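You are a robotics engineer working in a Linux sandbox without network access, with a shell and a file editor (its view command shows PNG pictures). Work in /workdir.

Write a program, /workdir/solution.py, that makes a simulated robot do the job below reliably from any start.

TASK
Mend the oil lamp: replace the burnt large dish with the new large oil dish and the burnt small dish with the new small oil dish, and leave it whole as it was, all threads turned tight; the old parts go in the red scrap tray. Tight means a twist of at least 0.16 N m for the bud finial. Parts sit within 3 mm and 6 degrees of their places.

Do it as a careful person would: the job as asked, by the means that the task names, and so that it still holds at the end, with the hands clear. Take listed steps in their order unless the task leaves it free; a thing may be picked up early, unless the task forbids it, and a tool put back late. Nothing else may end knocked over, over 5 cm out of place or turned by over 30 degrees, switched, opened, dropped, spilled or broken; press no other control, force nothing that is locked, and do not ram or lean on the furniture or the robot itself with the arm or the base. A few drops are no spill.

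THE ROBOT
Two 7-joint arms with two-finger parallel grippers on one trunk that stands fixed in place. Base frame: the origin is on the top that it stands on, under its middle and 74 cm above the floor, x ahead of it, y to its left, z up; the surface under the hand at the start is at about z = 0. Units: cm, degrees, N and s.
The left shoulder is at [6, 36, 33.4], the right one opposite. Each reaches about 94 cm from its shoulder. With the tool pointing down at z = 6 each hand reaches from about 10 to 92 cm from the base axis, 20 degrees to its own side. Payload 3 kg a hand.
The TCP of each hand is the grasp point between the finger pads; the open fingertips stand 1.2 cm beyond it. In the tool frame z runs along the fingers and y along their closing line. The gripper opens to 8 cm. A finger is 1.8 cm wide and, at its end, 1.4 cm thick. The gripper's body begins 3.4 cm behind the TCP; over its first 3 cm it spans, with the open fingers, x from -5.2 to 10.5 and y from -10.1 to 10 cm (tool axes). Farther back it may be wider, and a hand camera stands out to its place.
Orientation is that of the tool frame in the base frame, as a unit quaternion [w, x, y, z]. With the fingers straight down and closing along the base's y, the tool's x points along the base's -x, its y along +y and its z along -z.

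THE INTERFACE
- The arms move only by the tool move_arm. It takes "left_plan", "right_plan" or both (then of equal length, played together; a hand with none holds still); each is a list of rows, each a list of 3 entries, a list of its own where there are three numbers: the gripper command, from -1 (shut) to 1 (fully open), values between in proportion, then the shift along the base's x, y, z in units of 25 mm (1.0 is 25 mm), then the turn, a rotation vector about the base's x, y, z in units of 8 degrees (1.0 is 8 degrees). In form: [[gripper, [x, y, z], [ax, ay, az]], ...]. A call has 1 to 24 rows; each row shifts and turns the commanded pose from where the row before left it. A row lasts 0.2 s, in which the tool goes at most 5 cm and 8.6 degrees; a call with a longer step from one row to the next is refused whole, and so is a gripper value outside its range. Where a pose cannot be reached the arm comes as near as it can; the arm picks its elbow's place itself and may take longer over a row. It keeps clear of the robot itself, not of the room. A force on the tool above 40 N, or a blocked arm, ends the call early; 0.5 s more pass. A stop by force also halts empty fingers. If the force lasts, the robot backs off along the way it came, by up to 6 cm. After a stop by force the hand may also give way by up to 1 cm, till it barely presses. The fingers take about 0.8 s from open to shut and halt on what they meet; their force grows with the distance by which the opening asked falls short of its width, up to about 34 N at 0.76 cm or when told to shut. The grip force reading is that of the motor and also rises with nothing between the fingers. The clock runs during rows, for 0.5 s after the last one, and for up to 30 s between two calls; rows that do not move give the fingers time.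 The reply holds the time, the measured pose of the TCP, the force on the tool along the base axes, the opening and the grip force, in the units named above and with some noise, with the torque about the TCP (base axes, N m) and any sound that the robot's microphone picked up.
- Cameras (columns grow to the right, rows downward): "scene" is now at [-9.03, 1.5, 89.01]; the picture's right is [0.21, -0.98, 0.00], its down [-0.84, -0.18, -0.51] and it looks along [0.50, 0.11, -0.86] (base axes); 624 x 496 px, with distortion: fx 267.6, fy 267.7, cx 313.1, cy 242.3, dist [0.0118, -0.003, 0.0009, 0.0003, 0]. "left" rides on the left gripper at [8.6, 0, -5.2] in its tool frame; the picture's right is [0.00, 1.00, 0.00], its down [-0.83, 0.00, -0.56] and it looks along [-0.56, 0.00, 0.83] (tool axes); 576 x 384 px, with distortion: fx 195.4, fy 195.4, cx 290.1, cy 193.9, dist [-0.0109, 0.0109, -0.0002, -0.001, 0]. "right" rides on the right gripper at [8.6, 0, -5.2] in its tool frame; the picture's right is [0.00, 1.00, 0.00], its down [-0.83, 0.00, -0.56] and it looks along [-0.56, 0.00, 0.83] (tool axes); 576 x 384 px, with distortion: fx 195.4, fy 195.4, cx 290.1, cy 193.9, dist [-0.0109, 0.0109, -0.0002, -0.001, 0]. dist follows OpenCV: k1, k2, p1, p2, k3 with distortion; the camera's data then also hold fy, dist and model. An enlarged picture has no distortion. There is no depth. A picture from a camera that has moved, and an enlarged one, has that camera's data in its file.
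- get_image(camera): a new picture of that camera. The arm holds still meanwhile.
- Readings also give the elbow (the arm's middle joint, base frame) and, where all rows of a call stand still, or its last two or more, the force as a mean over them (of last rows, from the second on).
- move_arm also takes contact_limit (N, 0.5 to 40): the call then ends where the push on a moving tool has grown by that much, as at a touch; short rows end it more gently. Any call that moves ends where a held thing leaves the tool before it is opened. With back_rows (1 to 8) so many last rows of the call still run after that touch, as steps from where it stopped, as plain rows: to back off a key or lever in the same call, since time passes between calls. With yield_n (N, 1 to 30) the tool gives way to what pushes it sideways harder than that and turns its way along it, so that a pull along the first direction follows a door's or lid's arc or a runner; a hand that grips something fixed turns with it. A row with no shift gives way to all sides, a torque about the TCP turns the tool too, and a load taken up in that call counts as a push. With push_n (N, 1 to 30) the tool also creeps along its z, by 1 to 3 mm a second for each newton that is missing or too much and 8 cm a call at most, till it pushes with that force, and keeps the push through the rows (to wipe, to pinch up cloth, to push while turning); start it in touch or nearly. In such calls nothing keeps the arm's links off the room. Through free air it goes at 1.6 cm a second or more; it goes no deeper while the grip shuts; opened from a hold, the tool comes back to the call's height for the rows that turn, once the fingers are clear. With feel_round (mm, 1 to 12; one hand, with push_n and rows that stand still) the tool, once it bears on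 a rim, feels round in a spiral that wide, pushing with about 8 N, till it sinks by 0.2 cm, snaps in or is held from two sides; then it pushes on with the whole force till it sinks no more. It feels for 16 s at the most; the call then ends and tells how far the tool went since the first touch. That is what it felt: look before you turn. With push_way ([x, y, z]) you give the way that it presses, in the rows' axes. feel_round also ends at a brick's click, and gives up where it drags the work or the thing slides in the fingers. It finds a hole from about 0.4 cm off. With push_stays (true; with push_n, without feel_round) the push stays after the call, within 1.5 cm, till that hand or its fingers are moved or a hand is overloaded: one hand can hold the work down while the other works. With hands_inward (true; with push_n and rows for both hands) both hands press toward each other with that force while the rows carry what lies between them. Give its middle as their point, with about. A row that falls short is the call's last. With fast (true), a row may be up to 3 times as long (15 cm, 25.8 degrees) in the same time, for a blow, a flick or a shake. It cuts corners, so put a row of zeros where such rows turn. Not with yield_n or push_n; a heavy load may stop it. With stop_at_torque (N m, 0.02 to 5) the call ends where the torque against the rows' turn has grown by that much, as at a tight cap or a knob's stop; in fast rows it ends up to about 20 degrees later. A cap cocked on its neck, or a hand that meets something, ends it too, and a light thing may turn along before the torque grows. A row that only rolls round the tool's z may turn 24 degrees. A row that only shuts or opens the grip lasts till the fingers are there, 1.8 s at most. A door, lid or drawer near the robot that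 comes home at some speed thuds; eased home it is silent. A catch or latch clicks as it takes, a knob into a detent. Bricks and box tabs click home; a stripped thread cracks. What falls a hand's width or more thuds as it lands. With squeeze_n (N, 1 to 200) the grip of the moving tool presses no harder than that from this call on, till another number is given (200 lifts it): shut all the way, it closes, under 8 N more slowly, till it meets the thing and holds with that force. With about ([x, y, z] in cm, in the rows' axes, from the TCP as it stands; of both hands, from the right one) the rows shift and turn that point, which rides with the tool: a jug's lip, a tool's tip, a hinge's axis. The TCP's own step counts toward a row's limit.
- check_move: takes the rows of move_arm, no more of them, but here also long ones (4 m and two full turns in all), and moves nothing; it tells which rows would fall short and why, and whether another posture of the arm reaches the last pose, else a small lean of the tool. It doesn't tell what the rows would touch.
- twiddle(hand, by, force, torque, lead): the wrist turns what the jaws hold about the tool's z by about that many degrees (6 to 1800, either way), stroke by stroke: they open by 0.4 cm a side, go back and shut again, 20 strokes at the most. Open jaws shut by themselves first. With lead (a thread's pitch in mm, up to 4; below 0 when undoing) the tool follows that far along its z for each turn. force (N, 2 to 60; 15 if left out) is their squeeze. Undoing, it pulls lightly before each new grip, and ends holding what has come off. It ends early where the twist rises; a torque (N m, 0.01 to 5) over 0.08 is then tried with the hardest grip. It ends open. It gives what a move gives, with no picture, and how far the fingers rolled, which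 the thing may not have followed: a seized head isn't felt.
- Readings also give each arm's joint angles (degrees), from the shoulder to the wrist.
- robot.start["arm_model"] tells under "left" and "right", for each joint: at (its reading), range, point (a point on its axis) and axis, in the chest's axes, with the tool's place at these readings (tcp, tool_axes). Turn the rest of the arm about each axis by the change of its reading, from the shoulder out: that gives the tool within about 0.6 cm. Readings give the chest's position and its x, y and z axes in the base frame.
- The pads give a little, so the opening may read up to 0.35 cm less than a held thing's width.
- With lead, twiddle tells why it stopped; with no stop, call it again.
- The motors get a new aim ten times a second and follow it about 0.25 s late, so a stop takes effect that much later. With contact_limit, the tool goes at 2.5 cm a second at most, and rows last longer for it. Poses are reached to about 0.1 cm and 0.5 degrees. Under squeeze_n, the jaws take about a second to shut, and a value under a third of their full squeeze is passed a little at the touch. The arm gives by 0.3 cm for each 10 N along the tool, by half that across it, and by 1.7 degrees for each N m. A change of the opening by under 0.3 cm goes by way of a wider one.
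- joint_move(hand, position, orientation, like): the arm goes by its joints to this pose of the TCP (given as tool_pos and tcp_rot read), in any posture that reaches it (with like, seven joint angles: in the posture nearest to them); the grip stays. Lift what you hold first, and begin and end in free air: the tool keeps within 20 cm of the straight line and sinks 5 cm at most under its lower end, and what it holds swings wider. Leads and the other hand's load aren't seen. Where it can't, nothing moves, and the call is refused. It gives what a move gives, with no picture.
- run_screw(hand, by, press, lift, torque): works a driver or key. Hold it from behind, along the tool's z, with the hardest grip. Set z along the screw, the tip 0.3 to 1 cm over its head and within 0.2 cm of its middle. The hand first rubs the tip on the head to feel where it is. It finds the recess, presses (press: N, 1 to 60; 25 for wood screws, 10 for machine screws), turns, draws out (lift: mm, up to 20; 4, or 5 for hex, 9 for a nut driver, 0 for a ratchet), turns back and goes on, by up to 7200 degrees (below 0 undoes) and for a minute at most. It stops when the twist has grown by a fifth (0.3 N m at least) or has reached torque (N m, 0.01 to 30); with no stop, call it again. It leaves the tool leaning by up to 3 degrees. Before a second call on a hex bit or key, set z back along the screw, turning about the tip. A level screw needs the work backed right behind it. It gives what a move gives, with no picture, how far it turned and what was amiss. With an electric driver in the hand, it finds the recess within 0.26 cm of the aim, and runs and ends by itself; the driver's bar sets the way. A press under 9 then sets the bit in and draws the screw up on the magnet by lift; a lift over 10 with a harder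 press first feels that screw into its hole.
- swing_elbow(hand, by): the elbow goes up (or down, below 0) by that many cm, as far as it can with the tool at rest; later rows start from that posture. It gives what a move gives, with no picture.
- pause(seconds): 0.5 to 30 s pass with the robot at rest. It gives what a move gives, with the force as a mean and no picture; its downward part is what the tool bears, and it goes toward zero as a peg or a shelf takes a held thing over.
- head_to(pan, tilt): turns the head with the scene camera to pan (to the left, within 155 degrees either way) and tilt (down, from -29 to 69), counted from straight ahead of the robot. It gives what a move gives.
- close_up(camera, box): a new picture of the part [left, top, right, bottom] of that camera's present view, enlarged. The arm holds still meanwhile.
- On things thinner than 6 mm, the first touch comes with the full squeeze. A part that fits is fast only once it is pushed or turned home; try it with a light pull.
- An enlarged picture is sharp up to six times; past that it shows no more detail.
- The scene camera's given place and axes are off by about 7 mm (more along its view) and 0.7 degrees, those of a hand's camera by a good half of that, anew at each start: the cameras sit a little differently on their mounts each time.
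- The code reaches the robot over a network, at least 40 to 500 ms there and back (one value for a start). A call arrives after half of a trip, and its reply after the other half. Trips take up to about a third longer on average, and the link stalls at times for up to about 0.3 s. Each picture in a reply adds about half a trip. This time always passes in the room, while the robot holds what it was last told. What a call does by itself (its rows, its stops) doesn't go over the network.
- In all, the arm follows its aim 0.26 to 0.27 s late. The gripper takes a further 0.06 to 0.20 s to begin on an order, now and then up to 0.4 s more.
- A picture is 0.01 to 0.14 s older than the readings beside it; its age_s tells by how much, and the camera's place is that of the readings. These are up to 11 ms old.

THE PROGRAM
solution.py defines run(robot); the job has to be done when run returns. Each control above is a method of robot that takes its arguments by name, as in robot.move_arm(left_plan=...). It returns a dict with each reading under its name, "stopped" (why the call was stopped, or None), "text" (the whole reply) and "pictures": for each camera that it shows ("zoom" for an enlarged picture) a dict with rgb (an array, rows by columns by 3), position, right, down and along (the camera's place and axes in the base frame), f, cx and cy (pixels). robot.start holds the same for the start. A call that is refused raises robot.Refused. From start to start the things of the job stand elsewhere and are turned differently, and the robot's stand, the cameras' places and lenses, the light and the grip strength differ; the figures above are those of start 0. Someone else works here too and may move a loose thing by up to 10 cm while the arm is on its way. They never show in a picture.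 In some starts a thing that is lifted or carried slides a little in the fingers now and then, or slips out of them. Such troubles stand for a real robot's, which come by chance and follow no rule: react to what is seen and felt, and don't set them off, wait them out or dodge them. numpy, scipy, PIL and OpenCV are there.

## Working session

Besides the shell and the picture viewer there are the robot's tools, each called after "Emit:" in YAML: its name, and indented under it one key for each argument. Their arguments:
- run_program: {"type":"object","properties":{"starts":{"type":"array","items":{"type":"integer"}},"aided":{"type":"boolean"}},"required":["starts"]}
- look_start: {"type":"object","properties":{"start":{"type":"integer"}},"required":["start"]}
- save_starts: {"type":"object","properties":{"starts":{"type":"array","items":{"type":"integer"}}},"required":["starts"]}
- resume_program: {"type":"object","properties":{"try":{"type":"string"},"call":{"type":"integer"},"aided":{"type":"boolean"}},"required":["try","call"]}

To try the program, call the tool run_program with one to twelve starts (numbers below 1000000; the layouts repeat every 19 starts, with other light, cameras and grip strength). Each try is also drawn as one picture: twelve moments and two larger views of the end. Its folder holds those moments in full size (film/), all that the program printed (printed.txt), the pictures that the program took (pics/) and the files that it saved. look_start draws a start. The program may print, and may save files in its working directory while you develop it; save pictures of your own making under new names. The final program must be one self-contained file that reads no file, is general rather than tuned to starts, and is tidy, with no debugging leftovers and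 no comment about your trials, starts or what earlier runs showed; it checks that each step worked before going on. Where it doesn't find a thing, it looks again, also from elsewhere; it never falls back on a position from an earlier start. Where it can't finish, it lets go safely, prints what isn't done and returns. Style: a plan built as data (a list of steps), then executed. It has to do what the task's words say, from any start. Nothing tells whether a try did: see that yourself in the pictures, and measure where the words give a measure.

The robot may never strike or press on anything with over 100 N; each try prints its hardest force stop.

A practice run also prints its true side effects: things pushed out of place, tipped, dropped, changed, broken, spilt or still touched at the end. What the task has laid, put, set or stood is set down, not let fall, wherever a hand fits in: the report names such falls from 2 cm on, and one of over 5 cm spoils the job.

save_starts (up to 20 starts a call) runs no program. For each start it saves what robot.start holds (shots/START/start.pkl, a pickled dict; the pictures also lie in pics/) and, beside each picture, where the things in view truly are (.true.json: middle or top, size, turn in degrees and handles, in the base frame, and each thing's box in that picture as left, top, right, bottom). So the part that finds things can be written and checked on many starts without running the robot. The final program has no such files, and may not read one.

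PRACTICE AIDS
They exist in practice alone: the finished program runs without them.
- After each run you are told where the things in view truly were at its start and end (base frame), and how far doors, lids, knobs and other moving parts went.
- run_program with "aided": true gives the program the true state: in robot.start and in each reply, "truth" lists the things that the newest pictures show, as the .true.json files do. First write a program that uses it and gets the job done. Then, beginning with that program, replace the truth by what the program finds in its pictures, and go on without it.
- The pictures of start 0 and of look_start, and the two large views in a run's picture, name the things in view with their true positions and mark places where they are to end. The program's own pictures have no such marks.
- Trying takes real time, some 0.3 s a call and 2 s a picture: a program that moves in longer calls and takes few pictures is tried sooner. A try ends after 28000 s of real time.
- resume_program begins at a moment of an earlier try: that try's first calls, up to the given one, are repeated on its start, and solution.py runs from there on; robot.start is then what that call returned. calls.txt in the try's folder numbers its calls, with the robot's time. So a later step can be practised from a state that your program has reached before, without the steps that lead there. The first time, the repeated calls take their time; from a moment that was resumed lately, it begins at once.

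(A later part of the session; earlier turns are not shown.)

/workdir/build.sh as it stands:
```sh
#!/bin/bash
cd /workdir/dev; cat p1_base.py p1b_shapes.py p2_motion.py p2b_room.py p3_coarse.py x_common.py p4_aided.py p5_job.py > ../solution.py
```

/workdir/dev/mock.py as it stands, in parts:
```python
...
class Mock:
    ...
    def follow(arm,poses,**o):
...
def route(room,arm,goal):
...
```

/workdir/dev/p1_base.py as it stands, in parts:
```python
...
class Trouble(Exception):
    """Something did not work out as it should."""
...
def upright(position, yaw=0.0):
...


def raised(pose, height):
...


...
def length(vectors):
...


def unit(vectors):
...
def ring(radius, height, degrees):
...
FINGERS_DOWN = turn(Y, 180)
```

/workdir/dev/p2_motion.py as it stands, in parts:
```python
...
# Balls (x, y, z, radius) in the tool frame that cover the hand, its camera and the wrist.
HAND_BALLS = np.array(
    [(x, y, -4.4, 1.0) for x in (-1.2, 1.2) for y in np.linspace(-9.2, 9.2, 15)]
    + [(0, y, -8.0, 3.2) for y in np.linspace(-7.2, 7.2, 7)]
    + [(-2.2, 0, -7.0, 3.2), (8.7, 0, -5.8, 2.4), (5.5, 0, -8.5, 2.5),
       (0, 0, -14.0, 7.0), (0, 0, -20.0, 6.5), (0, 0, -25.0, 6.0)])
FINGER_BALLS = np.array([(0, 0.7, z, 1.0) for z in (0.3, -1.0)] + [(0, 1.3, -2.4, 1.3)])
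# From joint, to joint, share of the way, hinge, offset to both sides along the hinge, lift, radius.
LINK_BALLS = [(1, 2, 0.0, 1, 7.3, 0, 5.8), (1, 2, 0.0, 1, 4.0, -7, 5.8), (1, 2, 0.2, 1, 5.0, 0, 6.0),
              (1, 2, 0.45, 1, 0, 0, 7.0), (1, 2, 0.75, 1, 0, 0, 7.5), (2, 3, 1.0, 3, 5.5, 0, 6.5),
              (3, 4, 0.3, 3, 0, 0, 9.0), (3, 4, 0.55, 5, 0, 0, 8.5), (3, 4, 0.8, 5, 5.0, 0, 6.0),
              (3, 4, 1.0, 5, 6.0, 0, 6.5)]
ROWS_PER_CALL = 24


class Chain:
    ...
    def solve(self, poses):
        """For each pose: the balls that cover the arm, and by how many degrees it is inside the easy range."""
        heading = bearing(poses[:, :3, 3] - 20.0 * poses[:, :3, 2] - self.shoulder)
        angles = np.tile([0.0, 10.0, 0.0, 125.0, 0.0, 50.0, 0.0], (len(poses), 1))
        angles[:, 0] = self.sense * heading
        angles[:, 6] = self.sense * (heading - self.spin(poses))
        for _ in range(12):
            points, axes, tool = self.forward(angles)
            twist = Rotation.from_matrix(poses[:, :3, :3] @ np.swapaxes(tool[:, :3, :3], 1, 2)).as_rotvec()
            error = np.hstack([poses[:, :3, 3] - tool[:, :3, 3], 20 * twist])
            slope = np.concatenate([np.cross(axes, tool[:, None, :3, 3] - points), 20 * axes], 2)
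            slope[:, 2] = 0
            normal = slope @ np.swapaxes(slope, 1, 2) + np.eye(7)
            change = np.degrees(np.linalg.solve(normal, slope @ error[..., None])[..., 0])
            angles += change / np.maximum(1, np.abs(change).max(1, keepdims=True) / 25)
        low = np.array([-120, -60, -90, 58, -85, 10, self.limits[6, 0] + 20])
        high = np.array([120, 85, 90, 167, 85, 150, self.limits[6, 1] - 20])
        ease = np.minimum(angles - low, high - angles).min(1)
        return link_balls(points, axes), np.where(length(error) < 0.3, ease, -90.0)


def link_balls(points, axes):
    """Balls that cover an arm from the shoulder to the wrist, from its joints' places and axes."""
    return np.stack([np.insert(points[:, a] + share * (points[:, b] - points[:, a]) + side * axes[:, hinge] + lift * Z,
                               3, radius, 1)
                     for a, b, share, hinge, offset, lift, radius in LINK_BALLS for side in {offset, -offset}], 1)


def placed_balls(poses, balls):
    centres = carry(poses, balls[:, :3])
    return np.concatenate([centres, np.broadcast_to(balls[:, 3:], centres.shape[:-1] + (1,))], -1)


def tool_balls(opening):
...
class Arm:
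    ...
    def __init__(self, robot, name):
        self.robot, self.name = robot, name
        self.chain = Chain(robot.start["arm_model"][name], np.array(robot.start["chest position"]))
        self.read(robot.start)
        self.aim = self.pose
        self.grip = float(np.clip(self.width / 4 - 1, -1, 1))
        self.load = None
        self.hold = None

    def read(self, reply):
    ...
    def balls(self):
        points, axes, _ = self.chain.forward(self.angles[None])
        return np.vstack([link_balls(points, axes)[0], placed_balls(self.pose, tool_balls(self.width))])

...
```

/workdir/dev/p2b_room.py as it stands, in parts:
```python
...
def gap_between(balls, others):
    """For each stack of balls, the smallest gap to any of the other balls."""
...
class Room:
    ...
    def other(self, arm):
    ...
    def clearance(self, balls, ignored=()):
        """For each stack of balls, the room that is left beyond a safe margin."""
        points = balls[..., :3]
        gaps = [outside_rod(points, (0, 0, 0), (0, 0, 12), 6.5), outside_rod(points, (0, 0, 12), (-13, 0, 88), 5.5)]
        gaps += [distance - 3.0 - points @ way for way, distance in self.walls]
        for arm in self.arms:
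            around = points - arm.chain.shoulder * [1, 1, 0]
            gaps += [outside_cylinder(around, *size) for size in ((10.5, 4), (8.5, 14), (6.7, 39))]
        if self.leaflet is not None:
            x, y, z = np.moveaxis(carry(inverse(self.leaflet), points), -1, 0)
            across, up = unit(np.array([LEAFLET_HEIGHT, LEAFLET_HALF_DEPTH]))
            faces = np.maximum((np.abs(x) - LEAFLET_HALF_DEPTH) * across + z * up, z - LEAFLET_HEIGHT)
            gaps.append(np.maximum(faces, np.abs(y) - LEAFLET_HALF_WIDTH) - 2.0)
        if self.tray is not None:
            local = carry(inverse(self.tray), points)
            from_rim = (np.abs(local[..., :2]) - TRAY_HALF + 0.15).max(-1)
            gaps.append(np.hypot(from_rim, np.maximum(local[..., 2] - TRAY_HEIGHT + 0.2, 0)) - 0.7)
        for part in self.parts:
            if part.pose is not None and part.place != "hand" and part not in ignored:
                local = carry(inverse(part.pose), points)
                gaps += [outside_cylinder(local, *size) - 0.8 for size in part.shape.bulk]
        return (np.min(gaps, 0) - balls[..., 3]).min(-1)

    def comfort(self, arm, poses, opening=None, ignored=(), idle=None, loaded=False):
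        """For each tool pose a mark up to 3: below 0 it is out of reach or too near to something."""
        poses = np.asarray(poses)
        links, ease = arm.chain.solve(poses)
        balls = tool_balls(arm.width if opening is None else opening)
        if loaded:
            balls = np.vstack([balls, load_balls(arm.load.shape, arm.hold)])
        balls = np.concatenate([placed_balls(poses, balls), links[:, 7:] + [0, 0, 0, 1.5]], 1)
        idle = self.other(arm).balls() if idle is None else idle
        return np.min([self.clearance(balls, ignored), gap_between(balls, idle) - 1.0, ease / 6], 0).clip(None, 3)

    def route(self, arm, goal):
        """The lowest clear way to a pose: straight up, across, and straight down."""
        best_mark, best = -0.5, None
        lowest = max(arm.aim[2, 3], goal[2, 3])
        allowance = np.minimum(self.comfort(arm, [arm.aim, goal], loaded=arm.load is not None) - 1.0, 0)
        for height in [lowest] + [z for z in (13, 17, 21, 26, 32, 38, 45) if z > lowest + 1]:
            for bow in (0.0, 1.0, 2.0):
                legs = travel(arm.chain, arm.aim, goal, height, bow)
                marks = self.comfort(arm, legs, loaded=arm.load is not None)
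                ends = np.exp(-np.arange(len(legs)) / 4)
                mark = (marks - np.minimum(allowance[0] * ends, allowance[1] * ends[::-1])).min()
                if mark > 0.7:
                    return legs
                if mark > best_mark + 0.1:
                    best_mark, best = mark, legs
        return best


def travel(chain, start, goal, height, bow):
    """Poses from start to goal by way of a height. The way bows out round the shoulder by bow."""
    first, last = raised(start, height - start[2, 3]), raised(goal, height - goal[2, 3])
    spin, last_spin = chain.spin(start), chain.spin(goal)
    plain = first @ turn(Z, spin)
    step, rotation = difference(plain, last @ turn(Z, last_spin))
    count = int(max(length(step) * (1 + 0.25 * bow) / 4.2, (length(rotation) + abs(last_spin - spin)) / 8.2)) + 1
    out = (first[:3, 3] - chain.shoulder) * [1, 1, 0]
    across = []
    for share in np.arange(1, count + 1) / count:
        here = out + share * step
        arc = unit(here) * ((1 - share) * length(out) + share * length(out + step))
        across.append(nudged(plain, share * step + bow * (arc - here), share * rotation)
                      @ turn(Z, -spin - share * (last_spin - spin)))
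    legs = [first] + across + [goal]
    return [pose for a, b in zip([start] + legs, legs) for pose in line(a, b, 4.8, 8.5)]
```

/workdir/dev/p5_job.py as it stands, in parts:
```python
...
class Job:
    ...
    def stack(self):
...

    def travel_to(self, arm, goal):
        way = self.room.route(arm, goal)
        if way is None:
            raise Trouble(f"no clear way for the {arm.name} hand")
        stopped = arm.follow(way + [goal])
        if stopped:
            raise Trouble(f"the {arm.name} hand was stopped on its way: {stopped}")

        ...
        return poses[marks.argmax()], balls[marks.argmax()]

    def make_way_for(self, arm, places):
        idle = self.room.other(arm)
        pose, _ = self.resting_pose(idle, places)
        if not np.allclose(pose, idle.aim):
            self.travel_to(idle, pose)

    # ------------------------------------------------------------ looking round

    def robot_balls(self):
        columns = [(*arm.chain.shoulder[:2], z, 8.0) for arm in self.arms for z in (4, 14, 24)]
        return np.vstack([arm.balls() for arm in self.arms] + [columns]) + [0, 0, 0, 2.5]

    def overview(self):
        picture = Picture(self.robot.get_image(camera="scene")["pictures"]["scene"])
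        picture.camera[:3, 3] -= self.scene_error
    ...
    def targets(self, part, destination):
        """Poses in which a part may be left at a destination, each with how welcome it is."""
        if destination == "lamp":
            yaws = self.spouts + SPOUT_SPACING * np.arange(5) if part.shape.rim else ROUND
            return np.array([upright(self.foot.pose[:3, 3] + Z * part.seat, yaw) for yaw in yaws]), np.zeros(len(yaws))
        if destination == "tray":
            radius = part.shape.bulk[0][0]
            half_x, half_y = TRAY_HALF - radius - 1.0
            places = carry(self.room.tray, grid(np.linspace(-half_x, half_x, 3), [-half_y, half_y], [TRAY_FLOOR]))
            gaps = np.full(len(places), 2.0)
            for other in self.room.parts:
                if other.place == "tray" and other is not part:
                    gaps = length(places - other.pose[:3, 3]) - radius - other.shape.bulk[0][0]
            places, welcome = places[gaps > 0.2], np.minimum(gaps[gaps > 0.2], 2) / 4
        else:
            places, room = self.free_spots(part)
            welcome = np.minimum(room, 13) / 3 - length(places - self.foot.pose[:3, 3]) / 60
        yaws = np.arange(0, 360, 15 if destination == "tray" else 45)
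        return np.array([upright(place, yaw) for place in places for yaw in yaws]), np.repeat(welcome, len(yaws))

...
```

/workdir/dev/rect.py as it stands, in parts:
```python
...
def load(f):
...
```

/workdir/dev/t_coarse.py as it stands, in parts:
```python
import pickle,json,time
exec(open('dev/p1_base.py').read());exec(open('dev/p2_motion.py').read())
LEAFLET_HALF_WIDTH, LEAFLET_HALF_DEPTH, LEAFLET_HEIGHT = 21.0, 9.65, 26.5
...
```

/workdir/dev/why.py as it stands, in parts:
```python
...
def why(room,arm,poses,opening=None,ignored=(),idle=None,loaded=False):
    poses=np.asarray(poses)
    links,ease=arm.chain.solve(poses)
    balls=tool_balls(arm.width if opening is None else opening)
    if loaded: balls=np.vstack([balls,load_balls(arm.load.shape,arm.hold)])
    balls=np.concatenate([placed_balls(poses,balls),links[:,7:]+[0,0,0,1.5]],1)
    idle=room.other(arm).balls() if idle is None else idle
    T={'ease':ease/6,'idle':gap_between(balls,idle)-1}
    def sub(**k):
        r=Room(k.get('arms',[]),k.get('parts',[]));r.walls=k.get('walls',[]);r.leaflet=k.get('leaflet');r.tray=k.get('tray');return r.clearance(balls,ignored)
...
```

View /workdir/pics/m.png

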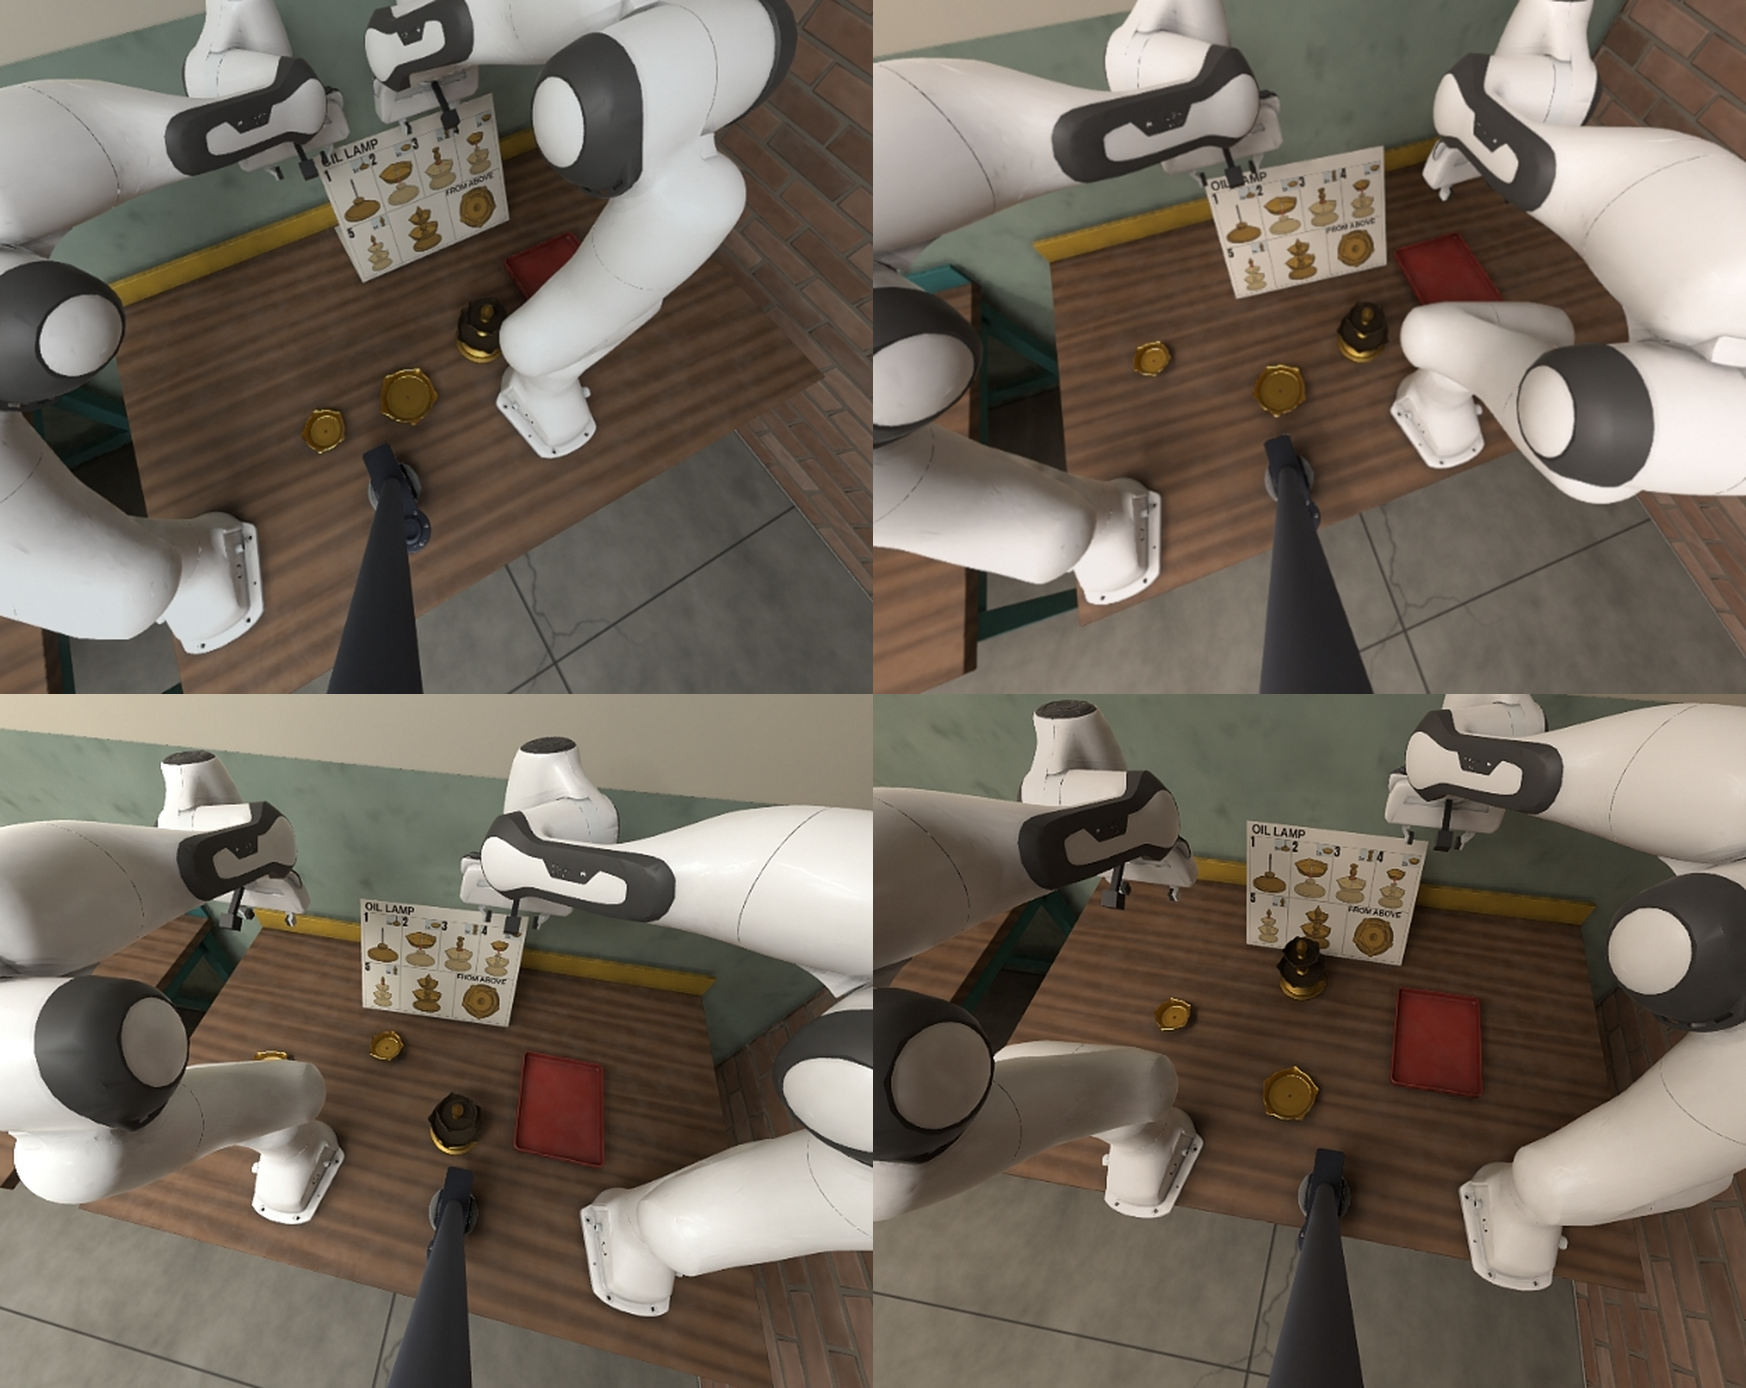

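```bash
cd /workdir && python3 - <<'E'
import pickle,numpy as np
s=pickle.load(open('shots/16/start.pkl','rb'))
m=s['arm_model']['right'];print(m['at'],np.round(m['axis'],2).tolist(),m['point'])
s=open('dev/p2_motion.py').read()
a=s.index("HAND_BALLS = ");b=s.index("ROWS_PER_CALL")
s=s[:a]+'''HAND_BALLS = np.array(
    [(x, y, -4.4, 1.0) for x in (-1.2, 1.2) for y in np.linspace(-9.2, 9.2, 15)]
    + [(0, y, -8.0, 3.2) for y in np.linspace(-7.2, 7.2, 7)]
    + [(-2.2, 0, -7.0, 3.2), (8.7, 0, -5.8, 2.4), (5.5, 0, -8.5, 2.5), (0, 6, -13.0, 3.0), (0, -6, -13.0, 3.0)]
    + [(0, 0, z, 5.0) for z in (-13, -17, -21, -25)])
FINGER_BALLS = np.array([(0, 0.7, z, 1.0) for z in (0.3, -1.0)] + [(0, 1.3, -2.4, 1.3)])
# Balls that cover the links: the joint they are placed from, the joint whose axis runs along the link and
# the way along it, the joint whose axis runs across the link and the way along that, and the radius.
SHOULDER_BALLS = [(1, 0, -7, 1, -4, 5.8), (1, 0, 0, 1, -7.5, 5.6), (1, 0, 0, 1, 0, 5.8), (1, 2, 0, 1, 7.5, 5.6),
                  (1, 2, 7, 1, 4, 5.8), (1, 2, 14, 1, 0, 6.5), (1, 2, 22, 1, 0, 7.0)]
FOREARM_BALLS = [(3, 2, 0, 3, 6, 8.0), (3, 2, 0, 3, -6, 8.0), (4, 4, -29, 5, 0, 8.5), (4, 4, -22, 5, 0, 7.5),
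                 (4, 4, -17, 5, 5, 5.5), (4, 4, -9, 5, 8.3, 4.5), (4, 4, 0, 5, 8, 5.0), (4, 4, 0, 5, 0, 5.5)]
'''+s[b:]
s=s.replace("return link_balls(points, axes), np","return link_balls(points, axes * self.sense), np")
s=s.replace("link_balls(points, axes)[0]","link_balls(points, axes * self.chain.sense)[0]")
a=s.index("    return np.stack([np.insert(points[:, a]");b=s.index("def placed_balls")
s=s[:a]+'''    return np.stack([np.insert(points[:, joint] + way * axes[:, along] + side * axes[:, across], 3, radius, 1)
                     for joint, along, way, across, side, radius in SHOULDER_BALLS + FOREARM_BALLS], 1)


'''+s[b:]
s=s.replace("low = np.array([-120,","low = np.array([-150,").replace("high = np.array([120,","high = np.array([150,")
open('dev/p2_motion.py','w').write(s)

s=open('dev/p2b_room.py').read()
s=s.replace("((10.5, 4), (8.5, 14), (6.7, 39))","((10.5, 4), (8.0, 13), (6.2, 39))")
s=s.replace("links[:, 7:] + [0, 0, 0, 1.5]","links[:, len(SHOULDER_BALLS):]")
s=s.replace('''        lowest = max(arm.aim[2, 3], goal[2, 3])
''','''        lowest = min(arm.aim[2, 3], goal[2, 3])
        if length(goal[:2, 3] - arm.aim[:2, 3]) > 6:
            lowest = max(lowest, 13)
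''')
s=s.replace("straight up, across, and straight down","up to a height, across, and down from it")
s=s.replace("first, last = raised(start, height - start[2, 3]), raised(goal, height - goal[2, 3])","first, last = (raised(pose, max(0, height - pose[2, 3])) for pose in (start, goal))")
s=s.replace('''        here = out + share * step
        arc = unit(here) * ((1 - share) * length(out) + share * length(out + step))''','''        here = out + share * level
        arc = unit(here) * ((1 - share) * length(out) + share * length(out + level))''')
s=s.replace("out = (first[:3, 3] - chain.shoulder) * [1, 1, 0]","out, level = (first[:3, 3] - chain.shoulder) * [1, 1, 0], step * [1, 1, 0]")
open('dev/p2b_room.py','w').write(s)

s=open('dev/p5_job.py').read()
a=s.index("    def travel_to");b=s.index("    # ------------------------------------------------------------ looking round")
s=s[:a]+'''    def travel_to(self, arm, goal, insist=True):
        way = self.room.route(arm, goal)
        if way is None and insist:
            self.make_way_for(arm, [arm.aim[:3, 3], goal[:3, 3]])
            way = self.room.route(arm, goal)
        if way is None:
            raise Trouble(f"no clear way for the {arm.name} hand")
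        stopped = arm.follow(way + [goal])
        if stopped:
            raise Trouble(f"the {arm.name} hand was stopped on its way: {stopped}")

    def resting_pose(self, idle, places):
        """Where an arm is out of the way while the other works at these places, and its balls there."""
        work = np.array([upright([*place[:2], z]) @ FINGERS_DOWN for place in places for z in (5, 14, 22)])
        links, ease = self.room.other(idle).chain.solve(work)
        busy = np.vstack([links[ease > -90].reshape(-1, 4),
                          [(*place[:2], z, 6.0) for place in places for z in (26, 33, 40, 47)]])
        shoulder, outward = idle.chain.shoulder * [1, 1, 0], -idle.chain.sense
        poses = np.array([upright(shoulder + ring(reach, z, outward * heading), outward * heading) @ FINGERS_DOWN
                          for reach, z in ((42, 36), (31, 42)) for heading in range(-30, 141, 10)])
        poses = poses[self.room.comfort(idle, poses, idle=np.array([[0, 0, -99.0, 0]])) > 0]
        balls = np.concatenate([idle.chain.solve(poses)[0], placed_balls(poses, tool_balls(idle.width))], 1)
        poses, balls = np.concatenate([[idle.aim], poses]), np.concatenate([[idle.balls()], balls])
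        upper, lower = np.split(balls, [len(SHOULDER_BALLS)], 1)
        marks = (np.minimum(gap_between(upper, busy), 6) * 4 + np.minimum(gap_between(lower, busy), 18)
                 - 0.04 * length(poses[:, :3, 3] - idle.aim[:3, 3]))
        marks[0] += 2 if idle.aim[2, 3] > 30 else -5
        return poses[marks.argmax()], balls[marks.argmax()]

    def make_way_for(self, arm, places):
        idle = self.room.other(arm)
        pose, _ = self.resting_pose(idle, places)
        if not np.allclose(pose, idle.aim):
            self.travel_to(idle, pose, False)

'''+s[b:]
s=s.replace("welcome = np.minimum(room, 13) / 3 - length(places - self.foot.pose[:3, 3]) / 60","welcome = np.minimum(room, 11) / 4 - length(places - self.foot.pose[:3, 3]) / 30")
open('dev/p5_job.py','w').write(s)
s=open('dev/why.py').read().replace("links[:,7:]+[0,0,0,1.5]","links[:,7:]");open('dev/why.py','w').write(s)
E
./build.sh; (python3 dev/mock.py 0 1 2 3 4 5 6 7 8 9 > /tmp/a.txt 2>&1 & python3 dev/mock.py 10 11 12 13 14 15 16 17 18 > /tmp/b.txt 2>&1; wait); cat /tmp/a.txt /tmp/b.txt | sed -E 's/SPIN R [^)]*\)(, \([^)]*\))*\]//g' | cut -c1-1500
```

```text
[1.39, -4.1, -1.37, 127.72, -0.12, 56.39, 0.09] [[0.0, 0.0, 1.0], [-0.02, 1.0, 0.0], [-0.07, -0.0, 1.0], [-0.0, 1.0, 0.0], [0.83, 0.0, -0.55], [-0.0, 1.0, 0.0], [-0.0, 0.0, -1.0]] [[6.0, -36.0, 0.0], [6.0, -36.0, 0.0], [3.74, -36.05, 31.52], [11.97, -36.05, 32.11], [48.52, -36.01, 17.72], [48.52, -36.01, 17.72], [57.31, -36.0, 7.02]]
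0: |  | stroke 270.0 | [ 57. -21.] | L tray | R table[36.  9.] | L tray | L lamp | R lamp | R lamp,L lamp | R lamp T=333 ease 1
1: |  | stroke 270.0 | [30. 21.] | R tray | L table[ 18. -18.] | R tray new large dish left lamp None
new large dish right lamp None
ROUTE left [26.01  6.71 10.  ] -53.999999999999986 [-26.16  63.01  36.  ] 140.0 other [ 42.38 -56.99  36.  ]
[('ease', 1.3), ('ease', 1.0), ('ease', 1.3), ('ease', 2.4), ('ease', 3.2), ('ease', 3.2), ('ease', 3.2), ('ease', 3.1), ('ease', 3.0), ('mast', 0.3), ('mast', -3.9), ('mast', -6.6), ('mast', -7.2), ('ease', -1.2), ('ease', 0.8), ('ease', -1.3), ('ease', -3.3), ('ease', -4.7), ('ease', -2.4), ('ease', -1.1), ('ease', 0.3), ('ease', 1.0), ('ease', 1.3), ('ease', 1.5), ('ease', 1.6), ('ease', 1.7), ('ease', 1.7)]
[('ease', 1.3), ('ease', 1.0), ('ease', 1.3), ('ease', 2.4), ('ease', 4.1), ('ease', 4.0), ('ease', 4.1), ('ease', 4.1), ('ease', 4.1), ('ease', 3.8), ('ease', 0.9), ('mast', -3.4), ('mast', -6.5), ('mast', -8.3), ('ease', -1.1), ('ease', 0.8), ('ease', -1.3), ('ease', -3.4), ('ease', -4.6), ('ease', -2.3), ('ease', -1.0), ('ease', 0.4), ('ease', 1.0), ('ease', 1.4), ('ease', 1.6), ('ease', 1.6), ('ease', 1.7), ('ease', 1.7)]
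 FAIL fit the new large dish: no clear way for the left hand T=198 ease 5
2: |  | stroke 270.0 ROUTE right [ 40.6  -15.1   18.92] 211.12178327391155 [33.  30.   8.2] 200.12178327391152 other [36.53 30.63 42.  ]
[('ease', 1.5), ('ease', 1.5), ('ease', 3.1), ('ease', 4.5), ('leaflet', 1.8), ('leaflet', -1.4), ('idle', -3.4), ('idle', -4.5), ('idle', -3.7), ('idle', -0.9), ('walls', 2.2)]
[('ease', 1.5), ('ease', 1.5), ('ease', 1.5), ('ease', 1.5), ('ease', 2.3), ('ease', 3.8), ('ease', 5.2), ('idle', -0.0), ('idle', -4.4), ('idle', -4.8), ('idle', -6.5), ('idle', -7.2), ('idle', -7.2), ('idle', -4.8), ('idle', -1.6), ('walls', 2.2)]
ROUTE left [36.53 30.63 42.  ] -10.0 [-15.    72.38  36.  ] 119.99999999999999 other [ 40.6  -15.1   18.92]
[('walls', 0.3), ('walls', 0.3), ('walls', -2.3), ('walls', -6.0), ('walls', -9.2), ('walls', -11.4), ('walls', -13.0), ('walls', -13.0), ('walls', -11.5), ('walls', -8.8), ('walls', -6.0), ('walls', -2.5), ('walls', 1.0), ('walls', 3.4), ('walls', 5.2), ('ease', 5.0), ('ease', 4.7)]
[('walls', 0.3), ('walls', 0.3), ('walls', -2.3), ('walls', -6.0), ('walls', -9.2), ('walls', -11.4), ('walls', -13.0), ('walls', -13.0), ('walls', -11.5), ('walls', -8.8), ('walls', -6.0), ('walls', -2.5), ('walls', 1.0), ('walls', 3.4), ('walls', 5.2), ('ease', 5.0), ('ease', 4.7)]
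 FAIL stand the finial aside: no clear way for the left hand T=91 ease 9
3: |  | stroke 270.0 | [51. -6.] | R tray | L table[60. 24.] | R tray | L lamp | L lamp | L lamp | L lamp T=289 ease 4
4: ROUTE left [55.77  4.74 35.58] -1.4210854715202004e-14 [-15.    72.37  36.  ] 119.99999999999999 other [ 38.77 -33.65  30.26]
[('walls', 2.9), ('walls', 2.9), ('walls', 2.5), ('walls', 1.9), ('walls', 0.9), ('walls', -1.2), ('walls', -4.9), ('walls', -10.1), ('walls', -15.7), ('walls', -20.0), ('walls', -23.8), ('walls', -27.0), ('walls', -29.3), ('walls', -30.4), ('walls', -30.5), ('walls', -28.4), ('walls', -25.6), ('walls', -22.3), ('walls', -17.2), ('walls', -12.7), ('walls', -6.1), ('walls', -1.8), ('walls', 1.1), ('walls', 3.0), ('walls', 3.0)]
[('walls', 2.9), ('walls', 2.9), ('walls', 2.7), ('walls', 2.3), ('walls', 1.5), ('walls', 0.2), ('walls', -2.9), ('walls', -7.3), ('walls', -13.6), ('walls', -17.7), ('walls', -22.3), ('walls', -25.4), ('walls', -28.2), ('walls', -30.4), ('walls', -30.5), ('walls', -29.5), ('walls', -27.3), ('walls', -24.0), ('walls', -19.7), ('walls', -14.9), ('walls', -9.1), ('walls', -3.8), ('walls', -0.2), ('walls', 2.1), ('walls', 3.0), ('walls', 3.0)]
ROUTE left [55.77  4.74 35.58] -1.4210854715202004e-14 [-15.    72.37  36.  ] 119.99999999999999 other [ 38.77 -33.65  30.26]
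[('walls', 2.9), ('walls', 2.9), ('walls', 2.5), ('walls', 1.9), ('walls', 0.9), ('walls', -1.2), ('walls', -4.9), ('walls', -10.1), ('walls', -15.7), ('walls', -20.0), ('walls', -23.8), ('walls', -27.0), ('walls', -29.3), ('walls', -30.4), ('walls', -30.5), ('walls', -28.4), ('walls', -25.6), ('walls', -22.3), ('walls', -17.2), ('walls', -12.7), ('walls', -6.1), ('walls', -1.8), ('walls', 1.1), ('walls', 3.0), ('walls', 3.0)]
[('walls', 2.9), ('walls', 2.9), ('walls', 2.7), ('walls', 2.3), ('walls', 1.5), ('walls', 0.2), ('walls', -2.9), ('walls', -7.3), ('walls', -13.6), ('walls', -17.7), ('walls', -22.3), ('walls', -25.4), ('walls', -28.2), ('walls', -30.4), ('walls', -30.5), ('walls', -29.5), ('walls', -27.3), ('walls', -24.0), ('walls', -19.7), ('walls', -14.9), ('walls', -9.1), ('walls', -3.8), ('walls', -0.2), ('walls', 2.1), ('walls', 3.0), ('walls', 3.0)]
 FAIL find the lamp, the new dishes and the tray: no clear way for the left hand T=0 ease 9
5: |  | ,stroke 270.0 | [51.  6.] | R tray, | L table[54. 21.] | R tray  FAIL fit the new large dish: no hand can bring the new large dish to the lamp T=191 ease -14
6: ROUTE left [48.51 -0.69 36.72] 0.0 [-14.99  72.37  36.  ] 119.99999999999999 other [ 39.47 -44.25  33.55]
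[('ease', 9.0), ('ease', 9.0), ('ease', 8.5), ('ease', 7.4), ('ease', 6.3), ('ease', 5.4), ('walls', 4.4), ('walls', -1.4), ('walls', -5.8), ('walls', -11.8), ('walls', -16.9), ('walls', -21.4), ('walls', -25.3), ('walls', -27.6), ('walls', -28.5), ('walls', -29.4), ('walls', -27.0), ('walls', -24.6), ('walls', -20.1), ('walls', -14.9), ('walls', -9.8), ('walls', -4.6), ('walls', -0.6), ('walls', 1.7), ('walls', 3.3), ('walls', 3.9), ('walls', 3.9)]
[('ease', 9.0), ('ease', 8.2), ('ease', 7.4), ('ease', 7.8), ('ease', 6.8), ('ease', 5.8), ('ease', 5.0), ('walls', 1.9), ('walls', -3.6), ('walls', -8.8), ('walls', -14.3), ('walls', -19.5), ('walls', -23.4), ('walls', -27.2), ('walls', -28.1), ('walls', -28.9), ('walls', -28.2), ('walls', -25.8), ('walls', -22.3), ('walls', -17.8), ('walls', -12.0), ('walls', -7.7), ('walls', -2.3), ('walls', 0.6), ('walls', 2.5), ('walls', 3.9), ('walls', 3.9), ('walls', 3.9)]
ROUTE left [48.51 -0.69 36.72] 0.0 [-14.99  72.37  36.  ] 119.99999999999999 other [ 39.47 -44.25  33.55]
[('ease', 9.0), ('ease', 9.0), ('ease', 8.5), ('ease', 7.4), ('ease', 6.3), ('ease', 5.4), ('walls', 4.4), ('walls', -1.4), ('walls', -5.8), ('walls', -11.8), ('walls', -16.9), ('walls', -21.4), ('walls', -25.3), ('walls', -27.6), ('walls', -28.5), ('walls', -29.4), ('walls', -27.0), ('walls', -24.6), ('walls', -20.1), ('walls', -14.9), ('walls', -9.8), ('walls', -4.6), ('walls', -0.6), ('walls', 1.7), ('walls', 3.3), ('walls', 3.9), ('walls', 3.9)]
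[('ease', 9.0), ('ease', 8.2), ('ease', 7.4), ('ease', 7.8), ('ease', 6.8), ('ease', 5.8), ('ease', 5.0), ('walls', 1.9), ('walls', -3.6), ('walls', -8.8), ('walls', -14.3), ('walls', -19.5), ('walls', -23.4), ('walls', -27.2), ('walls', -28.1), ('walls', -28.9), ('walls', -28.2), ('walls', -25.8), ('walls', -22.3), ('walls', -17.8), ('walls', -12.0), ('walls', -7.7), ('walls', -2.3), ('walls', 0.6), ('walls', 2.5), ('walls', 3.9), ('walls', 3.9), ('walls', 3.9)]
 FAIL find the lamp, the new dishes and the tray: no clear way for the left hand T=0 ease 9
7: |  | ,stroke 270.0 | [60. 30.] | R tray, | L table[39. -3.] | L tray | L lamp | L lamp new small dish right lamp None
ROUTE right [ -8.36 -75.48  36.  ] -110.0 [23.3  14.21 10.  ] 53.99999999999997 other [47.36 43.28 36.  ]
[('walls', 0.9), ('walls', 0.9), ('walls', 0.3), ('walls', -0.7), ('walls', -1.7), ('walls', -2.9), ('walls', -4.7), ('walls', -4.4), ('ease', 3.8), ('ease', 1.8), ('ease', -1.2), ('ease', -4.1), ('ease', -5.3), ('ease', -3.7), ('ease', -2.8), ('mast', -5.7), ('mast', -7.4), ('mast', -7.7), ('ease', -2.1), ('ease', 0.2), ('ease', 2.9), ('ease', 5.2), ('ease', 6.3), ('ease', 6.5), ('ease', 6.7), ('ease', 6.9), ('ease', 7.1), ('ease', 6.6), ('ease', 5.7), ('ease', 4.2), ('ease', 3.6)]
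[('walls', 0.9), ('walls', 0.9), ('walls', 0.8), ('walls', -0.1), ('walls', -1.2), ('walls', -2.2), ('walls', -3.8), ('walls', -5.2), ('walls', 0.1), ('ease', 3.4), ('ease', 0.7), ('ease', -1.8), ('ease', -3.5), ('ease', -3.4), ('ease', -1.5), ('ease', -3.7), ('mast', -6.5), ('mast', -8.1), ('ease', -3.6), ('ease', -1.3), ('ease', 1.3), ('ease', 3.6), ('ease', 5.7), ('ease', 7.7), ('ease', 7.9), ('ease', 8.1), ('ease', 8.3), ('ease', 8.5), ('ease', 7.3), ('ease', 6.2), ('ease', 4.9), ('ease', 3.6), ('ease', 3.6)]
ROUTE right [ -8.36 -75.48  36.  ] -110.0 [23.3  14.21 10.  ] 53.99999999999997 other [45.47 50.35 36.  ]
[('walls', 0.9), ('walls', 0.9), ('walls', 0.3), ('walls', -0.7), ('walls', -1.7), ('walls', -2.9), ('walls', -4.7), ('walls', -4.4), ('ease', 3.8), ('ease', 1.8), ('ease', -1.2), ('ease', -4.1), ('ease', -5.3), ('ease', -3.7), ('ease', -2.8), ('mast', -5.7), ('mast', -7.4), ('mast', -7.7), ('ease', -2.1), ('ease', 0.2), ('ease', 2.9), ('ease', 5.2), ('ease', 6.3), ('ease', 6.5), ('ease', 6.7), ('ease', 6.9), ('ease', 7.1), ('ease', 6.6), ('ease', 5.7), ('ease', 4.2), ('ease', 3.6)]
[('walls', 0.9), ('walls', 0.9), ('walls', 0.8), ('walls', -0.1), ('walls', -1.2), ('walls', -2.2), ('walls', -3.8), ('walls', -5.2), ('walls', 0.1), ('ease', 3.4), ('ease', 0.7), ('ease', -1.8), ('ease', -3.5), ('ease', -3.4), ('ease', -1.5), ('ease', -3.7), ('mast', -6.5), ('mast', -8.1), ('ease', -3.6), ('ease', -1.3), ('ease', 1.3), ('ease', 3.6), ('ease', 5.7), ('ease', 7.7), ('ease', 7.9), ('ease', 8.1), ('ease', 8.3), ('ease', 8.5), ('ease', 7.3), ('ease', 6.2), ('ease', 4.9), ('ease', 3.6), ('ease', 3.6)]
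 FAIL fit the new small dish: no clear way for the right hand T=259 ease -4
8: ROUTE left [57.26 -1.15 34.71] 2.842170943040401e-14 [-15.    72.38  36.  ] 119.99999999999999 other [ 35.19 -50.59  35.06]
[('ease', 6.6), ('ease', 6.4), ('ease', 6.9), ('walls', 7.0), ('walls', 6.2), ('walls', 4.8), ('walls', 1.8), ('walls', -2.4), ('walls', -8.9), ('walls', -13.4), ('walls', -18.8), ('walls', -22.9), ('walls', -26.8), ('walls', -30.3), ('walls', -31.1), ('walls', -31.8), ('walls', -30.2), ('walls', -28.7), ('walls', -25.0), ('walls', -20.3), ('walls', -15.1), ('walls', -8.9), ('walls', -3.6), ('walls', -0.2), ('walls', 2.2), ('walls', 3.1), ('walls', 3.1)]
[('ease', 6.6), ('ease', 5.9), ('ease', 4.3), ('ease', 4.9), ('ease', 5.5), ('ease', 6.1), ('walls', 4.8), ('walls', 1.8), ('walls', -2.4), ('walls', -8.9), ('walls', -13.4), ('walls', -18.8), ('walls', -22.9), ('walls', -26.8), ('walls', -30.3), ('walls', -31.1), ('walls', -31.8), ('walls', -30.2), ('walls', -28.7), ('walls', -25.0), ('walls', -20.3), ('walls', -15.1), ('walls', -8.9), ('walls', -3.6), ('walls', -0.2), ('walls', 2.2), ('walls', 3.1), ('walls', 3.1)]
ROUTE left [57.26 -1.15 34.71] 2.842170943040401e-14 [-15.    72.38  36.  ] 119.99999999999999 other [ 35.19 -50.59  35.06]
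[('ease', 6.6), ('ease', 6.4), ('ease', 6.9), ('walls', 7.0), ('walls', 6.2), ('walls', 4.8), ('walls', 1.8), ('walls', -2.4), ('walls', -8.9), ('walls', -13.4), ('walls', -18.8), ('walls', -22.9), ('walls', -26.8), ('walls', -30.3), ('walls', -31.1), ('walls', -31.8), ('walls', -30.2), ('walls', -28.7), ('walls', -25.0), ('walls', -20.3), ('walls', -15.1), ('walls', -8.9), ('walls', -3.6), ('walls', -0.2), ('walls', 2.2), ('walls', 3.1), ('walls', 3.1)]
[('ease', 6.6), ('ease', 5.9), ('ease', 4.3), ('ease', 4.9), ('ease', 5.5), ('ease', 6.1), ('walls', 4.8), ('walls', 1.8), ('walls', -2.4), ('walls', -8.9), ('walls', -13.4), ('walls', -18.8), ('walls', -22.9), ('walls', -26.8), ('walls', -30.3), ('walls', -31.1), ('walls', -31.8), ('walls', -30.2), ('walls', -28.7), ('walls', -25.0), ('walls', -20.3), ('walls', -15.1), ('walls', -8.9), ('walls', -3.6), ('walls', -0.2), ('walls', 2.2), ('walls', 3.1), ('walls', 3.1)]
 FAIL find the lamp, the new dishes and the tray: no clear way for the left hand T=0 ease 9
9: |  | ,stroke 270.0 | [63. 30.] | L tray | L table[ 15. -21.] | L tray | L lamp | L lamp | L lamp | ,L lamp T=286 ease 6
10: |  | ,stroke 270.0 | [ 42. -12.] | L tray stem left table None
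ROUTE left [ 30.78 -31.7    7.4 ] -90.0 [ 19.3 -10.   17. ] -89.99999999999997 other [ 54.24 -35.03  34.23]
[('ease', 2.0), ('idle', -0.7), ('idle', 1.3), ('idle', 6.4), ('ease', 5.9), ('foot', 4.1), ('mast', 3.0), ('mast', 3.0)]
[('ease', 2.0), ('idle', -0.6), ('idle', -1.0), ('idle', -5.4), ('idle', -7.2), ('idle', -7.1), ('idle', -4.4), ('idle', 1.6), ('mast', 7.8), ('mast', 5.8), ('mast', 4.6), ('mast', 3.5), ('mast', 3.0)]
ROUTE left [ 30.78 -31.7    7.4 ] -90.0 [ 19.3 -10.   17. ] -89.99999999999997 other [ 45.47 -21.64  36.  ]
[('ease', 2.0), ('idle', 0.2), ('idle', -3.8), ('idle', -3.7), ('idle', 3.4), ('foot', 4.1), ('mast', 3.0), ('mast', 3.0)]
[('ease', 2.0), ('idle', 0.3), ('idle', -6.1), ('idle', -6.4), ('idle', -7.7), ('idle', -6.0), ('idle', -7.4), ('idle', -8.5), ('idle', -1.8), ('idle', 1.7), ('idle', 2.5), ('mast', 3.5), ('mast', 3.0)]
 FAIL stand the stem aside: no clear way for the left hand T=120 ease 9
11: |  | stroke 270.0 | [30. 12.] | R tray | R table[18. 18.] | R tray | R lamp | R lamp | R lamp | R lamp T=274 ease 6
12: |  | stroke 270.0 | [30. 27.] | R tray | R table[ 63. -24.] | R tray | R lamp | R lamp | L lamp,SPIN L [34.76 42.76  7.  ] True [ 32.85 -20.5   42.  ] [('ease', -1.1), ('ease', -1.1), ('ease', -1.1), ('ease', -1.1), ('ease', -1.1), ('ease', -1.1), ('ease', -1.1), ('ease', -1.1), ('ease', -1.1)] | R lamp T=283 ease -8
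13: ROUTE left [55.83  4.2  31.1 ] 2.842170943040401e-14 [-15.02  72.38  36.  ] 119.99999999999999 other [ 50.23 -46.15  39.74]
[('walls', 3.2), ('walls', 3.2), ('walls', 3.1), ('walls', 2.6), ('walls', 1.9), ('walls', 0.6), ('walls', -2.5), ('walls', -6.8), ('walls', -13.1), ('walls', -17.2), ('walls', -21.9), ('walls', -25.1), ('walls', -28.0), ('walls', -30.4), ('walls', -30.6), ('walls', -29.7), ('walls', -27.6), ('walls', -24.2), ('walls', -19.9), ('walls', -15.0), ('walls', -9.1), ('walls', -3.7), ('walls', -0.2), ('walls', 2.1), ('walls', 3.0), ('walls', 3.0)]
[('walls', 3.2), ('walls', 3.2), ('walls', 3.2), ('walls', 2.9), ('walls', 2.3), ('walls', 1.3), ('walls', -0.8), ('walls', -4.4), ('walls', -9.6), ('walls', -15.2), ('walls', -19.6), ('walls', -23.5), ('walls', -26.8), ('walls', -29.2), ('walls', -30.5), ('walls', -30.7), ('walls', -28.6), ('walls', -25.9), ('walls', -22.5), ('walls', -17.3), ('walls', -12.8), ('walls', -6.1), ('walls', -1.8), ('walls', 1.1), ('walls', 3.0), ('walls', 3.0), ('walls', 3.0)]
ROUTE left [55.83  4.2  31.1 ] 2.842170943040401e-14 [-15.02  72.38  36.  ] 119.99999999999999 other [ 50.23 -46.15  39.74]
[('walls', 3.2), ('walls', 3.2), ('walls', 3.1), ('walls', 2.6), ('walls', 1.9), ('walls', 0.6), ('walls', -2.5), ('walls', -6.8), ('walls', -13.1), ('walls', -17.2), ('walls', -21.9), ('walls', -25.1), ('walls', -28.0), ('walls', -30.4), ('walls', -30.6), ('walls', -29.7), ('walls', -27.6), ('walls', -24.2), ('walls', -19.9), ('walls', -15.0), ('walls', -9.1), ('walls', -3.7), ('walls', -0.2), ('walls', 2.1), ('walls', 3.0), ('walls', 3.0)]
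[('walls', 3.2), ('walls', 3.2), ('walls', 3.2), ('walls', 2.9), ('walls', 2.3), ('walls', 1.3), ('walls', -0.8), ('walls', -4.4), ('walls', -9.6), ('walls', -15.2), ('walls', -19.6), ('walls', -23.5), ('walls', -26.8), ('walls', -29.2), ('walls', -30.5), ('walls', -30.7), ('walls', -28.6), ('walls', -25.9), ('walls', -22.5), ('walls', -17.3), ('walls', -12.8), ('walls', -6.1), ('walls', -1.8), ('walls', 1.1), ('walls', 3.0), ('walls', 3.0), ('walls', 3.0)]
 FAIL find the lamp, the new dishes and the tray: no clear way for the left hand T=0 ease 9
14: |  | stroke 270.0 | [51.  6.] | R tray | L table[63. 15.] | R tray | L lamp | L lamp | L lamp | L lamp T=292 ease 1
15: SPIN right [ 26.13 -28.33  13.8 ] False [48.01 36.02 36.  ] [('ease', -3.7), ('ease', -3.7), ('ease', -3.7), ('ease', -3.7), ('ease', -3.7), ('ease', -3.7), ('ease', -3.7), ('ease', -3.7), ('ease', -3.7)]
ROUTE left [48.01 36.02 36.  ] 0.0 [ 26.13 -28.33  30.4 ] -1.4210854715202004e-14 other [ 42.38 -14.98  36.  ]
[('ease', 4.7), ('ease', 4.7), ('ease', 5.4), ('ease', 6.0), ('ease', 6.8), ('idle', 4.1), ('idle', -2.3), ('idle', -7.7), ('idle', -6.4), ('idle', -10.4), ('idle', -7.4), ('idle', -6.5), ('idle', -3.4), ('idle', -0.9)]
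[('ease', 4.7), ('ease', 5.6), ('ease', 6.1), ('ease', 6.8), ('ease', 7.6), ('idle', 8.1), ('idle', 1.2), ('idle', -6.3), ('idle', -6.3), ('idle', -7.8), ('idle', -8.5), ('idle', -7.7), ('idle', -7.9), ('idle', -6.7), ('idle', -0.9), ('idle', -0.9)]
ROUTE left [48.01 36.02 36.  ] 0.0 [ 26.13 -28.33  30.4 ] -1.4210854715202004e-14 other [ 42.38 -14.98  36.  ]
[('ease', 4.7), ('ease', 4.7), ('ease', 5.4), ('ease', 6.0), ('ease', 6.8), ('idle', 4.1), ('idle', -2.3), ('idle', -7.7), ('idle', -6.4), ('idle', -10.4), ('idle', -7.4), ('idle', -6.5), ('idle', -3.4), ('idle', -0.9)]
[('ease', 4.7), ('ease', 5.6), ('ease', 6.1), ('ease', 6.8), ('ease', 7.6), ('idle', 8.1), ('idle', 1.2), ('idle', -6.3), ('idle', -6.3), ('idle', -7.8), ('idle', -8.5), ('idle', -7.7), ('idle', -7.9), ('idle', -6.7), ('idle', -0.9), ('idle', -0.9)]
 FAIL find the lamp, the new dishes and the tray: no clear way for the left hand T=8 ease 9
16: SPIN left [ 20.8 -29.4  13.8] False [ 57.31 -35.98  30.42] [('idle', -0.3), ('idle', -0.3), ('idle', -0.3), ('idle', -0.3), ('idle', -0.3), ('idle', -0.3), ('idle', -0.3), ('idle', -0.3), ('bases', -1.0)]
SPIN right [ 20.8 -29.4  13.8] False [48. 36. 36.] [('ease', -5.7), ('ease', -5.7), ('ease', -5.7), ('ease', -5.7), ('ease', -5.7), ('ease', -5.7), ('ease', -5.7), ('ease', -5.7), ('ease', -5.7)]
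SPIN right [ 20.8 -29.4  21.4] True [48. 36. 36.] [('ease', -5.3), ('ease', -5.3), ('ease', -5.3), ('ease', -5.3), ('ease', -5.3), ('ease', -5.3), ('ease', -5.3), ('ease', -5.3), ('ease', -5.3)]
ROUTE right [ 20.8 -29.4  30.4] 69.03428815944258 [ 20.8 -29.4  21.4] 69.03428815944258 other [48. 36. 36.]
[('ease', -4.5), ('ease', -4.5), ('ease', -5.0), ('ease', -5.3)]
[('ease', -4.5), ('ease', -4.0), ('ease', -3.0), ('ease', -2.5), ('ease', -3.8), ('ease', -4.9), ('ease', -5.3)]
ROUTE right [ 20.8 -29.4  30.4] 69.03428815944258 [ 20.8 -29.4  21.4] 69.03428815944258 other [48. 36. 36.]
[('ease', -4.5), ('ease', -4.5), ('ease', -5.0), ('ease', -5.3)]
[('ease', -4.5), ('ease', -4.0), ('ease', -3.0), ('ease', -2.5), ('ease', -3.8), ('ease', -4.9), ('ease', -5.3)]
 FAIL find the lamp, the new dishes and the tray: no clear way for the right hand T=9 ease -27
17: |  | ,stroke 270.0 | [57. 18.] | R tray, | L table[39. -3.] | R tray | L lamp | L lamp | L lamp | ,L lamp T=285 ease -9
18: SPIN right [ 28.6 -28.   13.8] False [47.99 36.01 36.  ] [('ease', -2.9), ('ease', -2.9), ('ease', -2.9), ('ease', -2.9), ('ease', -2.9), ('ease', -2.9), ('ease', -2.9), ('ease', -2.9), ('ease', -2.9)]
ROUTE left [47.99 36.01 36.  ] 0.0 [ 28.6 -28.   30.4] 1.4210854715202004e-14 other [ 42.36 -14.99  36.  ]
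[('ease', 4.7), ('ease', 4.7), ('ease', 5.4), ('ease', 6.1), ('leaflet', 6.2), ('idle', 3.7), ('idle', -3.2), ('idle', -8.3), ('idle', -6.9), ('idle', -11.1), ('idle', -7.1), ('idle', -5.4), ('idle', -1.3), ('idle', -1.3)]
[('ease', 4.7), ('ease', 5.6), ('ease', 6.2), ('ease', 6.9), ('ease', 7.7), ('idle', 7.5), ('idle', 0.3), ('idle', -7.1), ('idle', -7.0), ('idle', -8.5), ('idle', -8.2), ('idle', -8.8), ('idle', -9.4), ('idle', -3.9), ('idle', -1.3)]
ROUTE left [47.99 36.01 36.  ] 0.0 [ 28.6 -28.   30.4] 1.4210854715202004e-14 other [ 42.36 -14.99  36.  ]
[('ease', 4.7), ('ease', 4.7), ('ease', 5.4), ('ease', 6.1), ('leaflet', 6.2), ('idle', 3.7), ('idle', -3.2), ('idle', -8.3), ('idle', -6.9), ('idle', -11.1), ('idle', -7.1), ('idle', -5.4), ('idle', -1.3), ('idle', -1.3)]
[('ease', 4.7), ('ease', 5.6), ('ease', 6.2), ('ease', 6.9), ('ease', 7.7), ('idle', 7.5), ('idle', 0.3), ('idle', -7.1), ('idle', -7.0), ('idle', -8.5), ('idle', -8.2), ('idle', -8.8), ('idle', -9.4), ('idle', -3.9), ('idle', -1.3)]
 FAIL find the lamp, the new dishes and the tray: no clear way for the left hand T=8 ease 9
```

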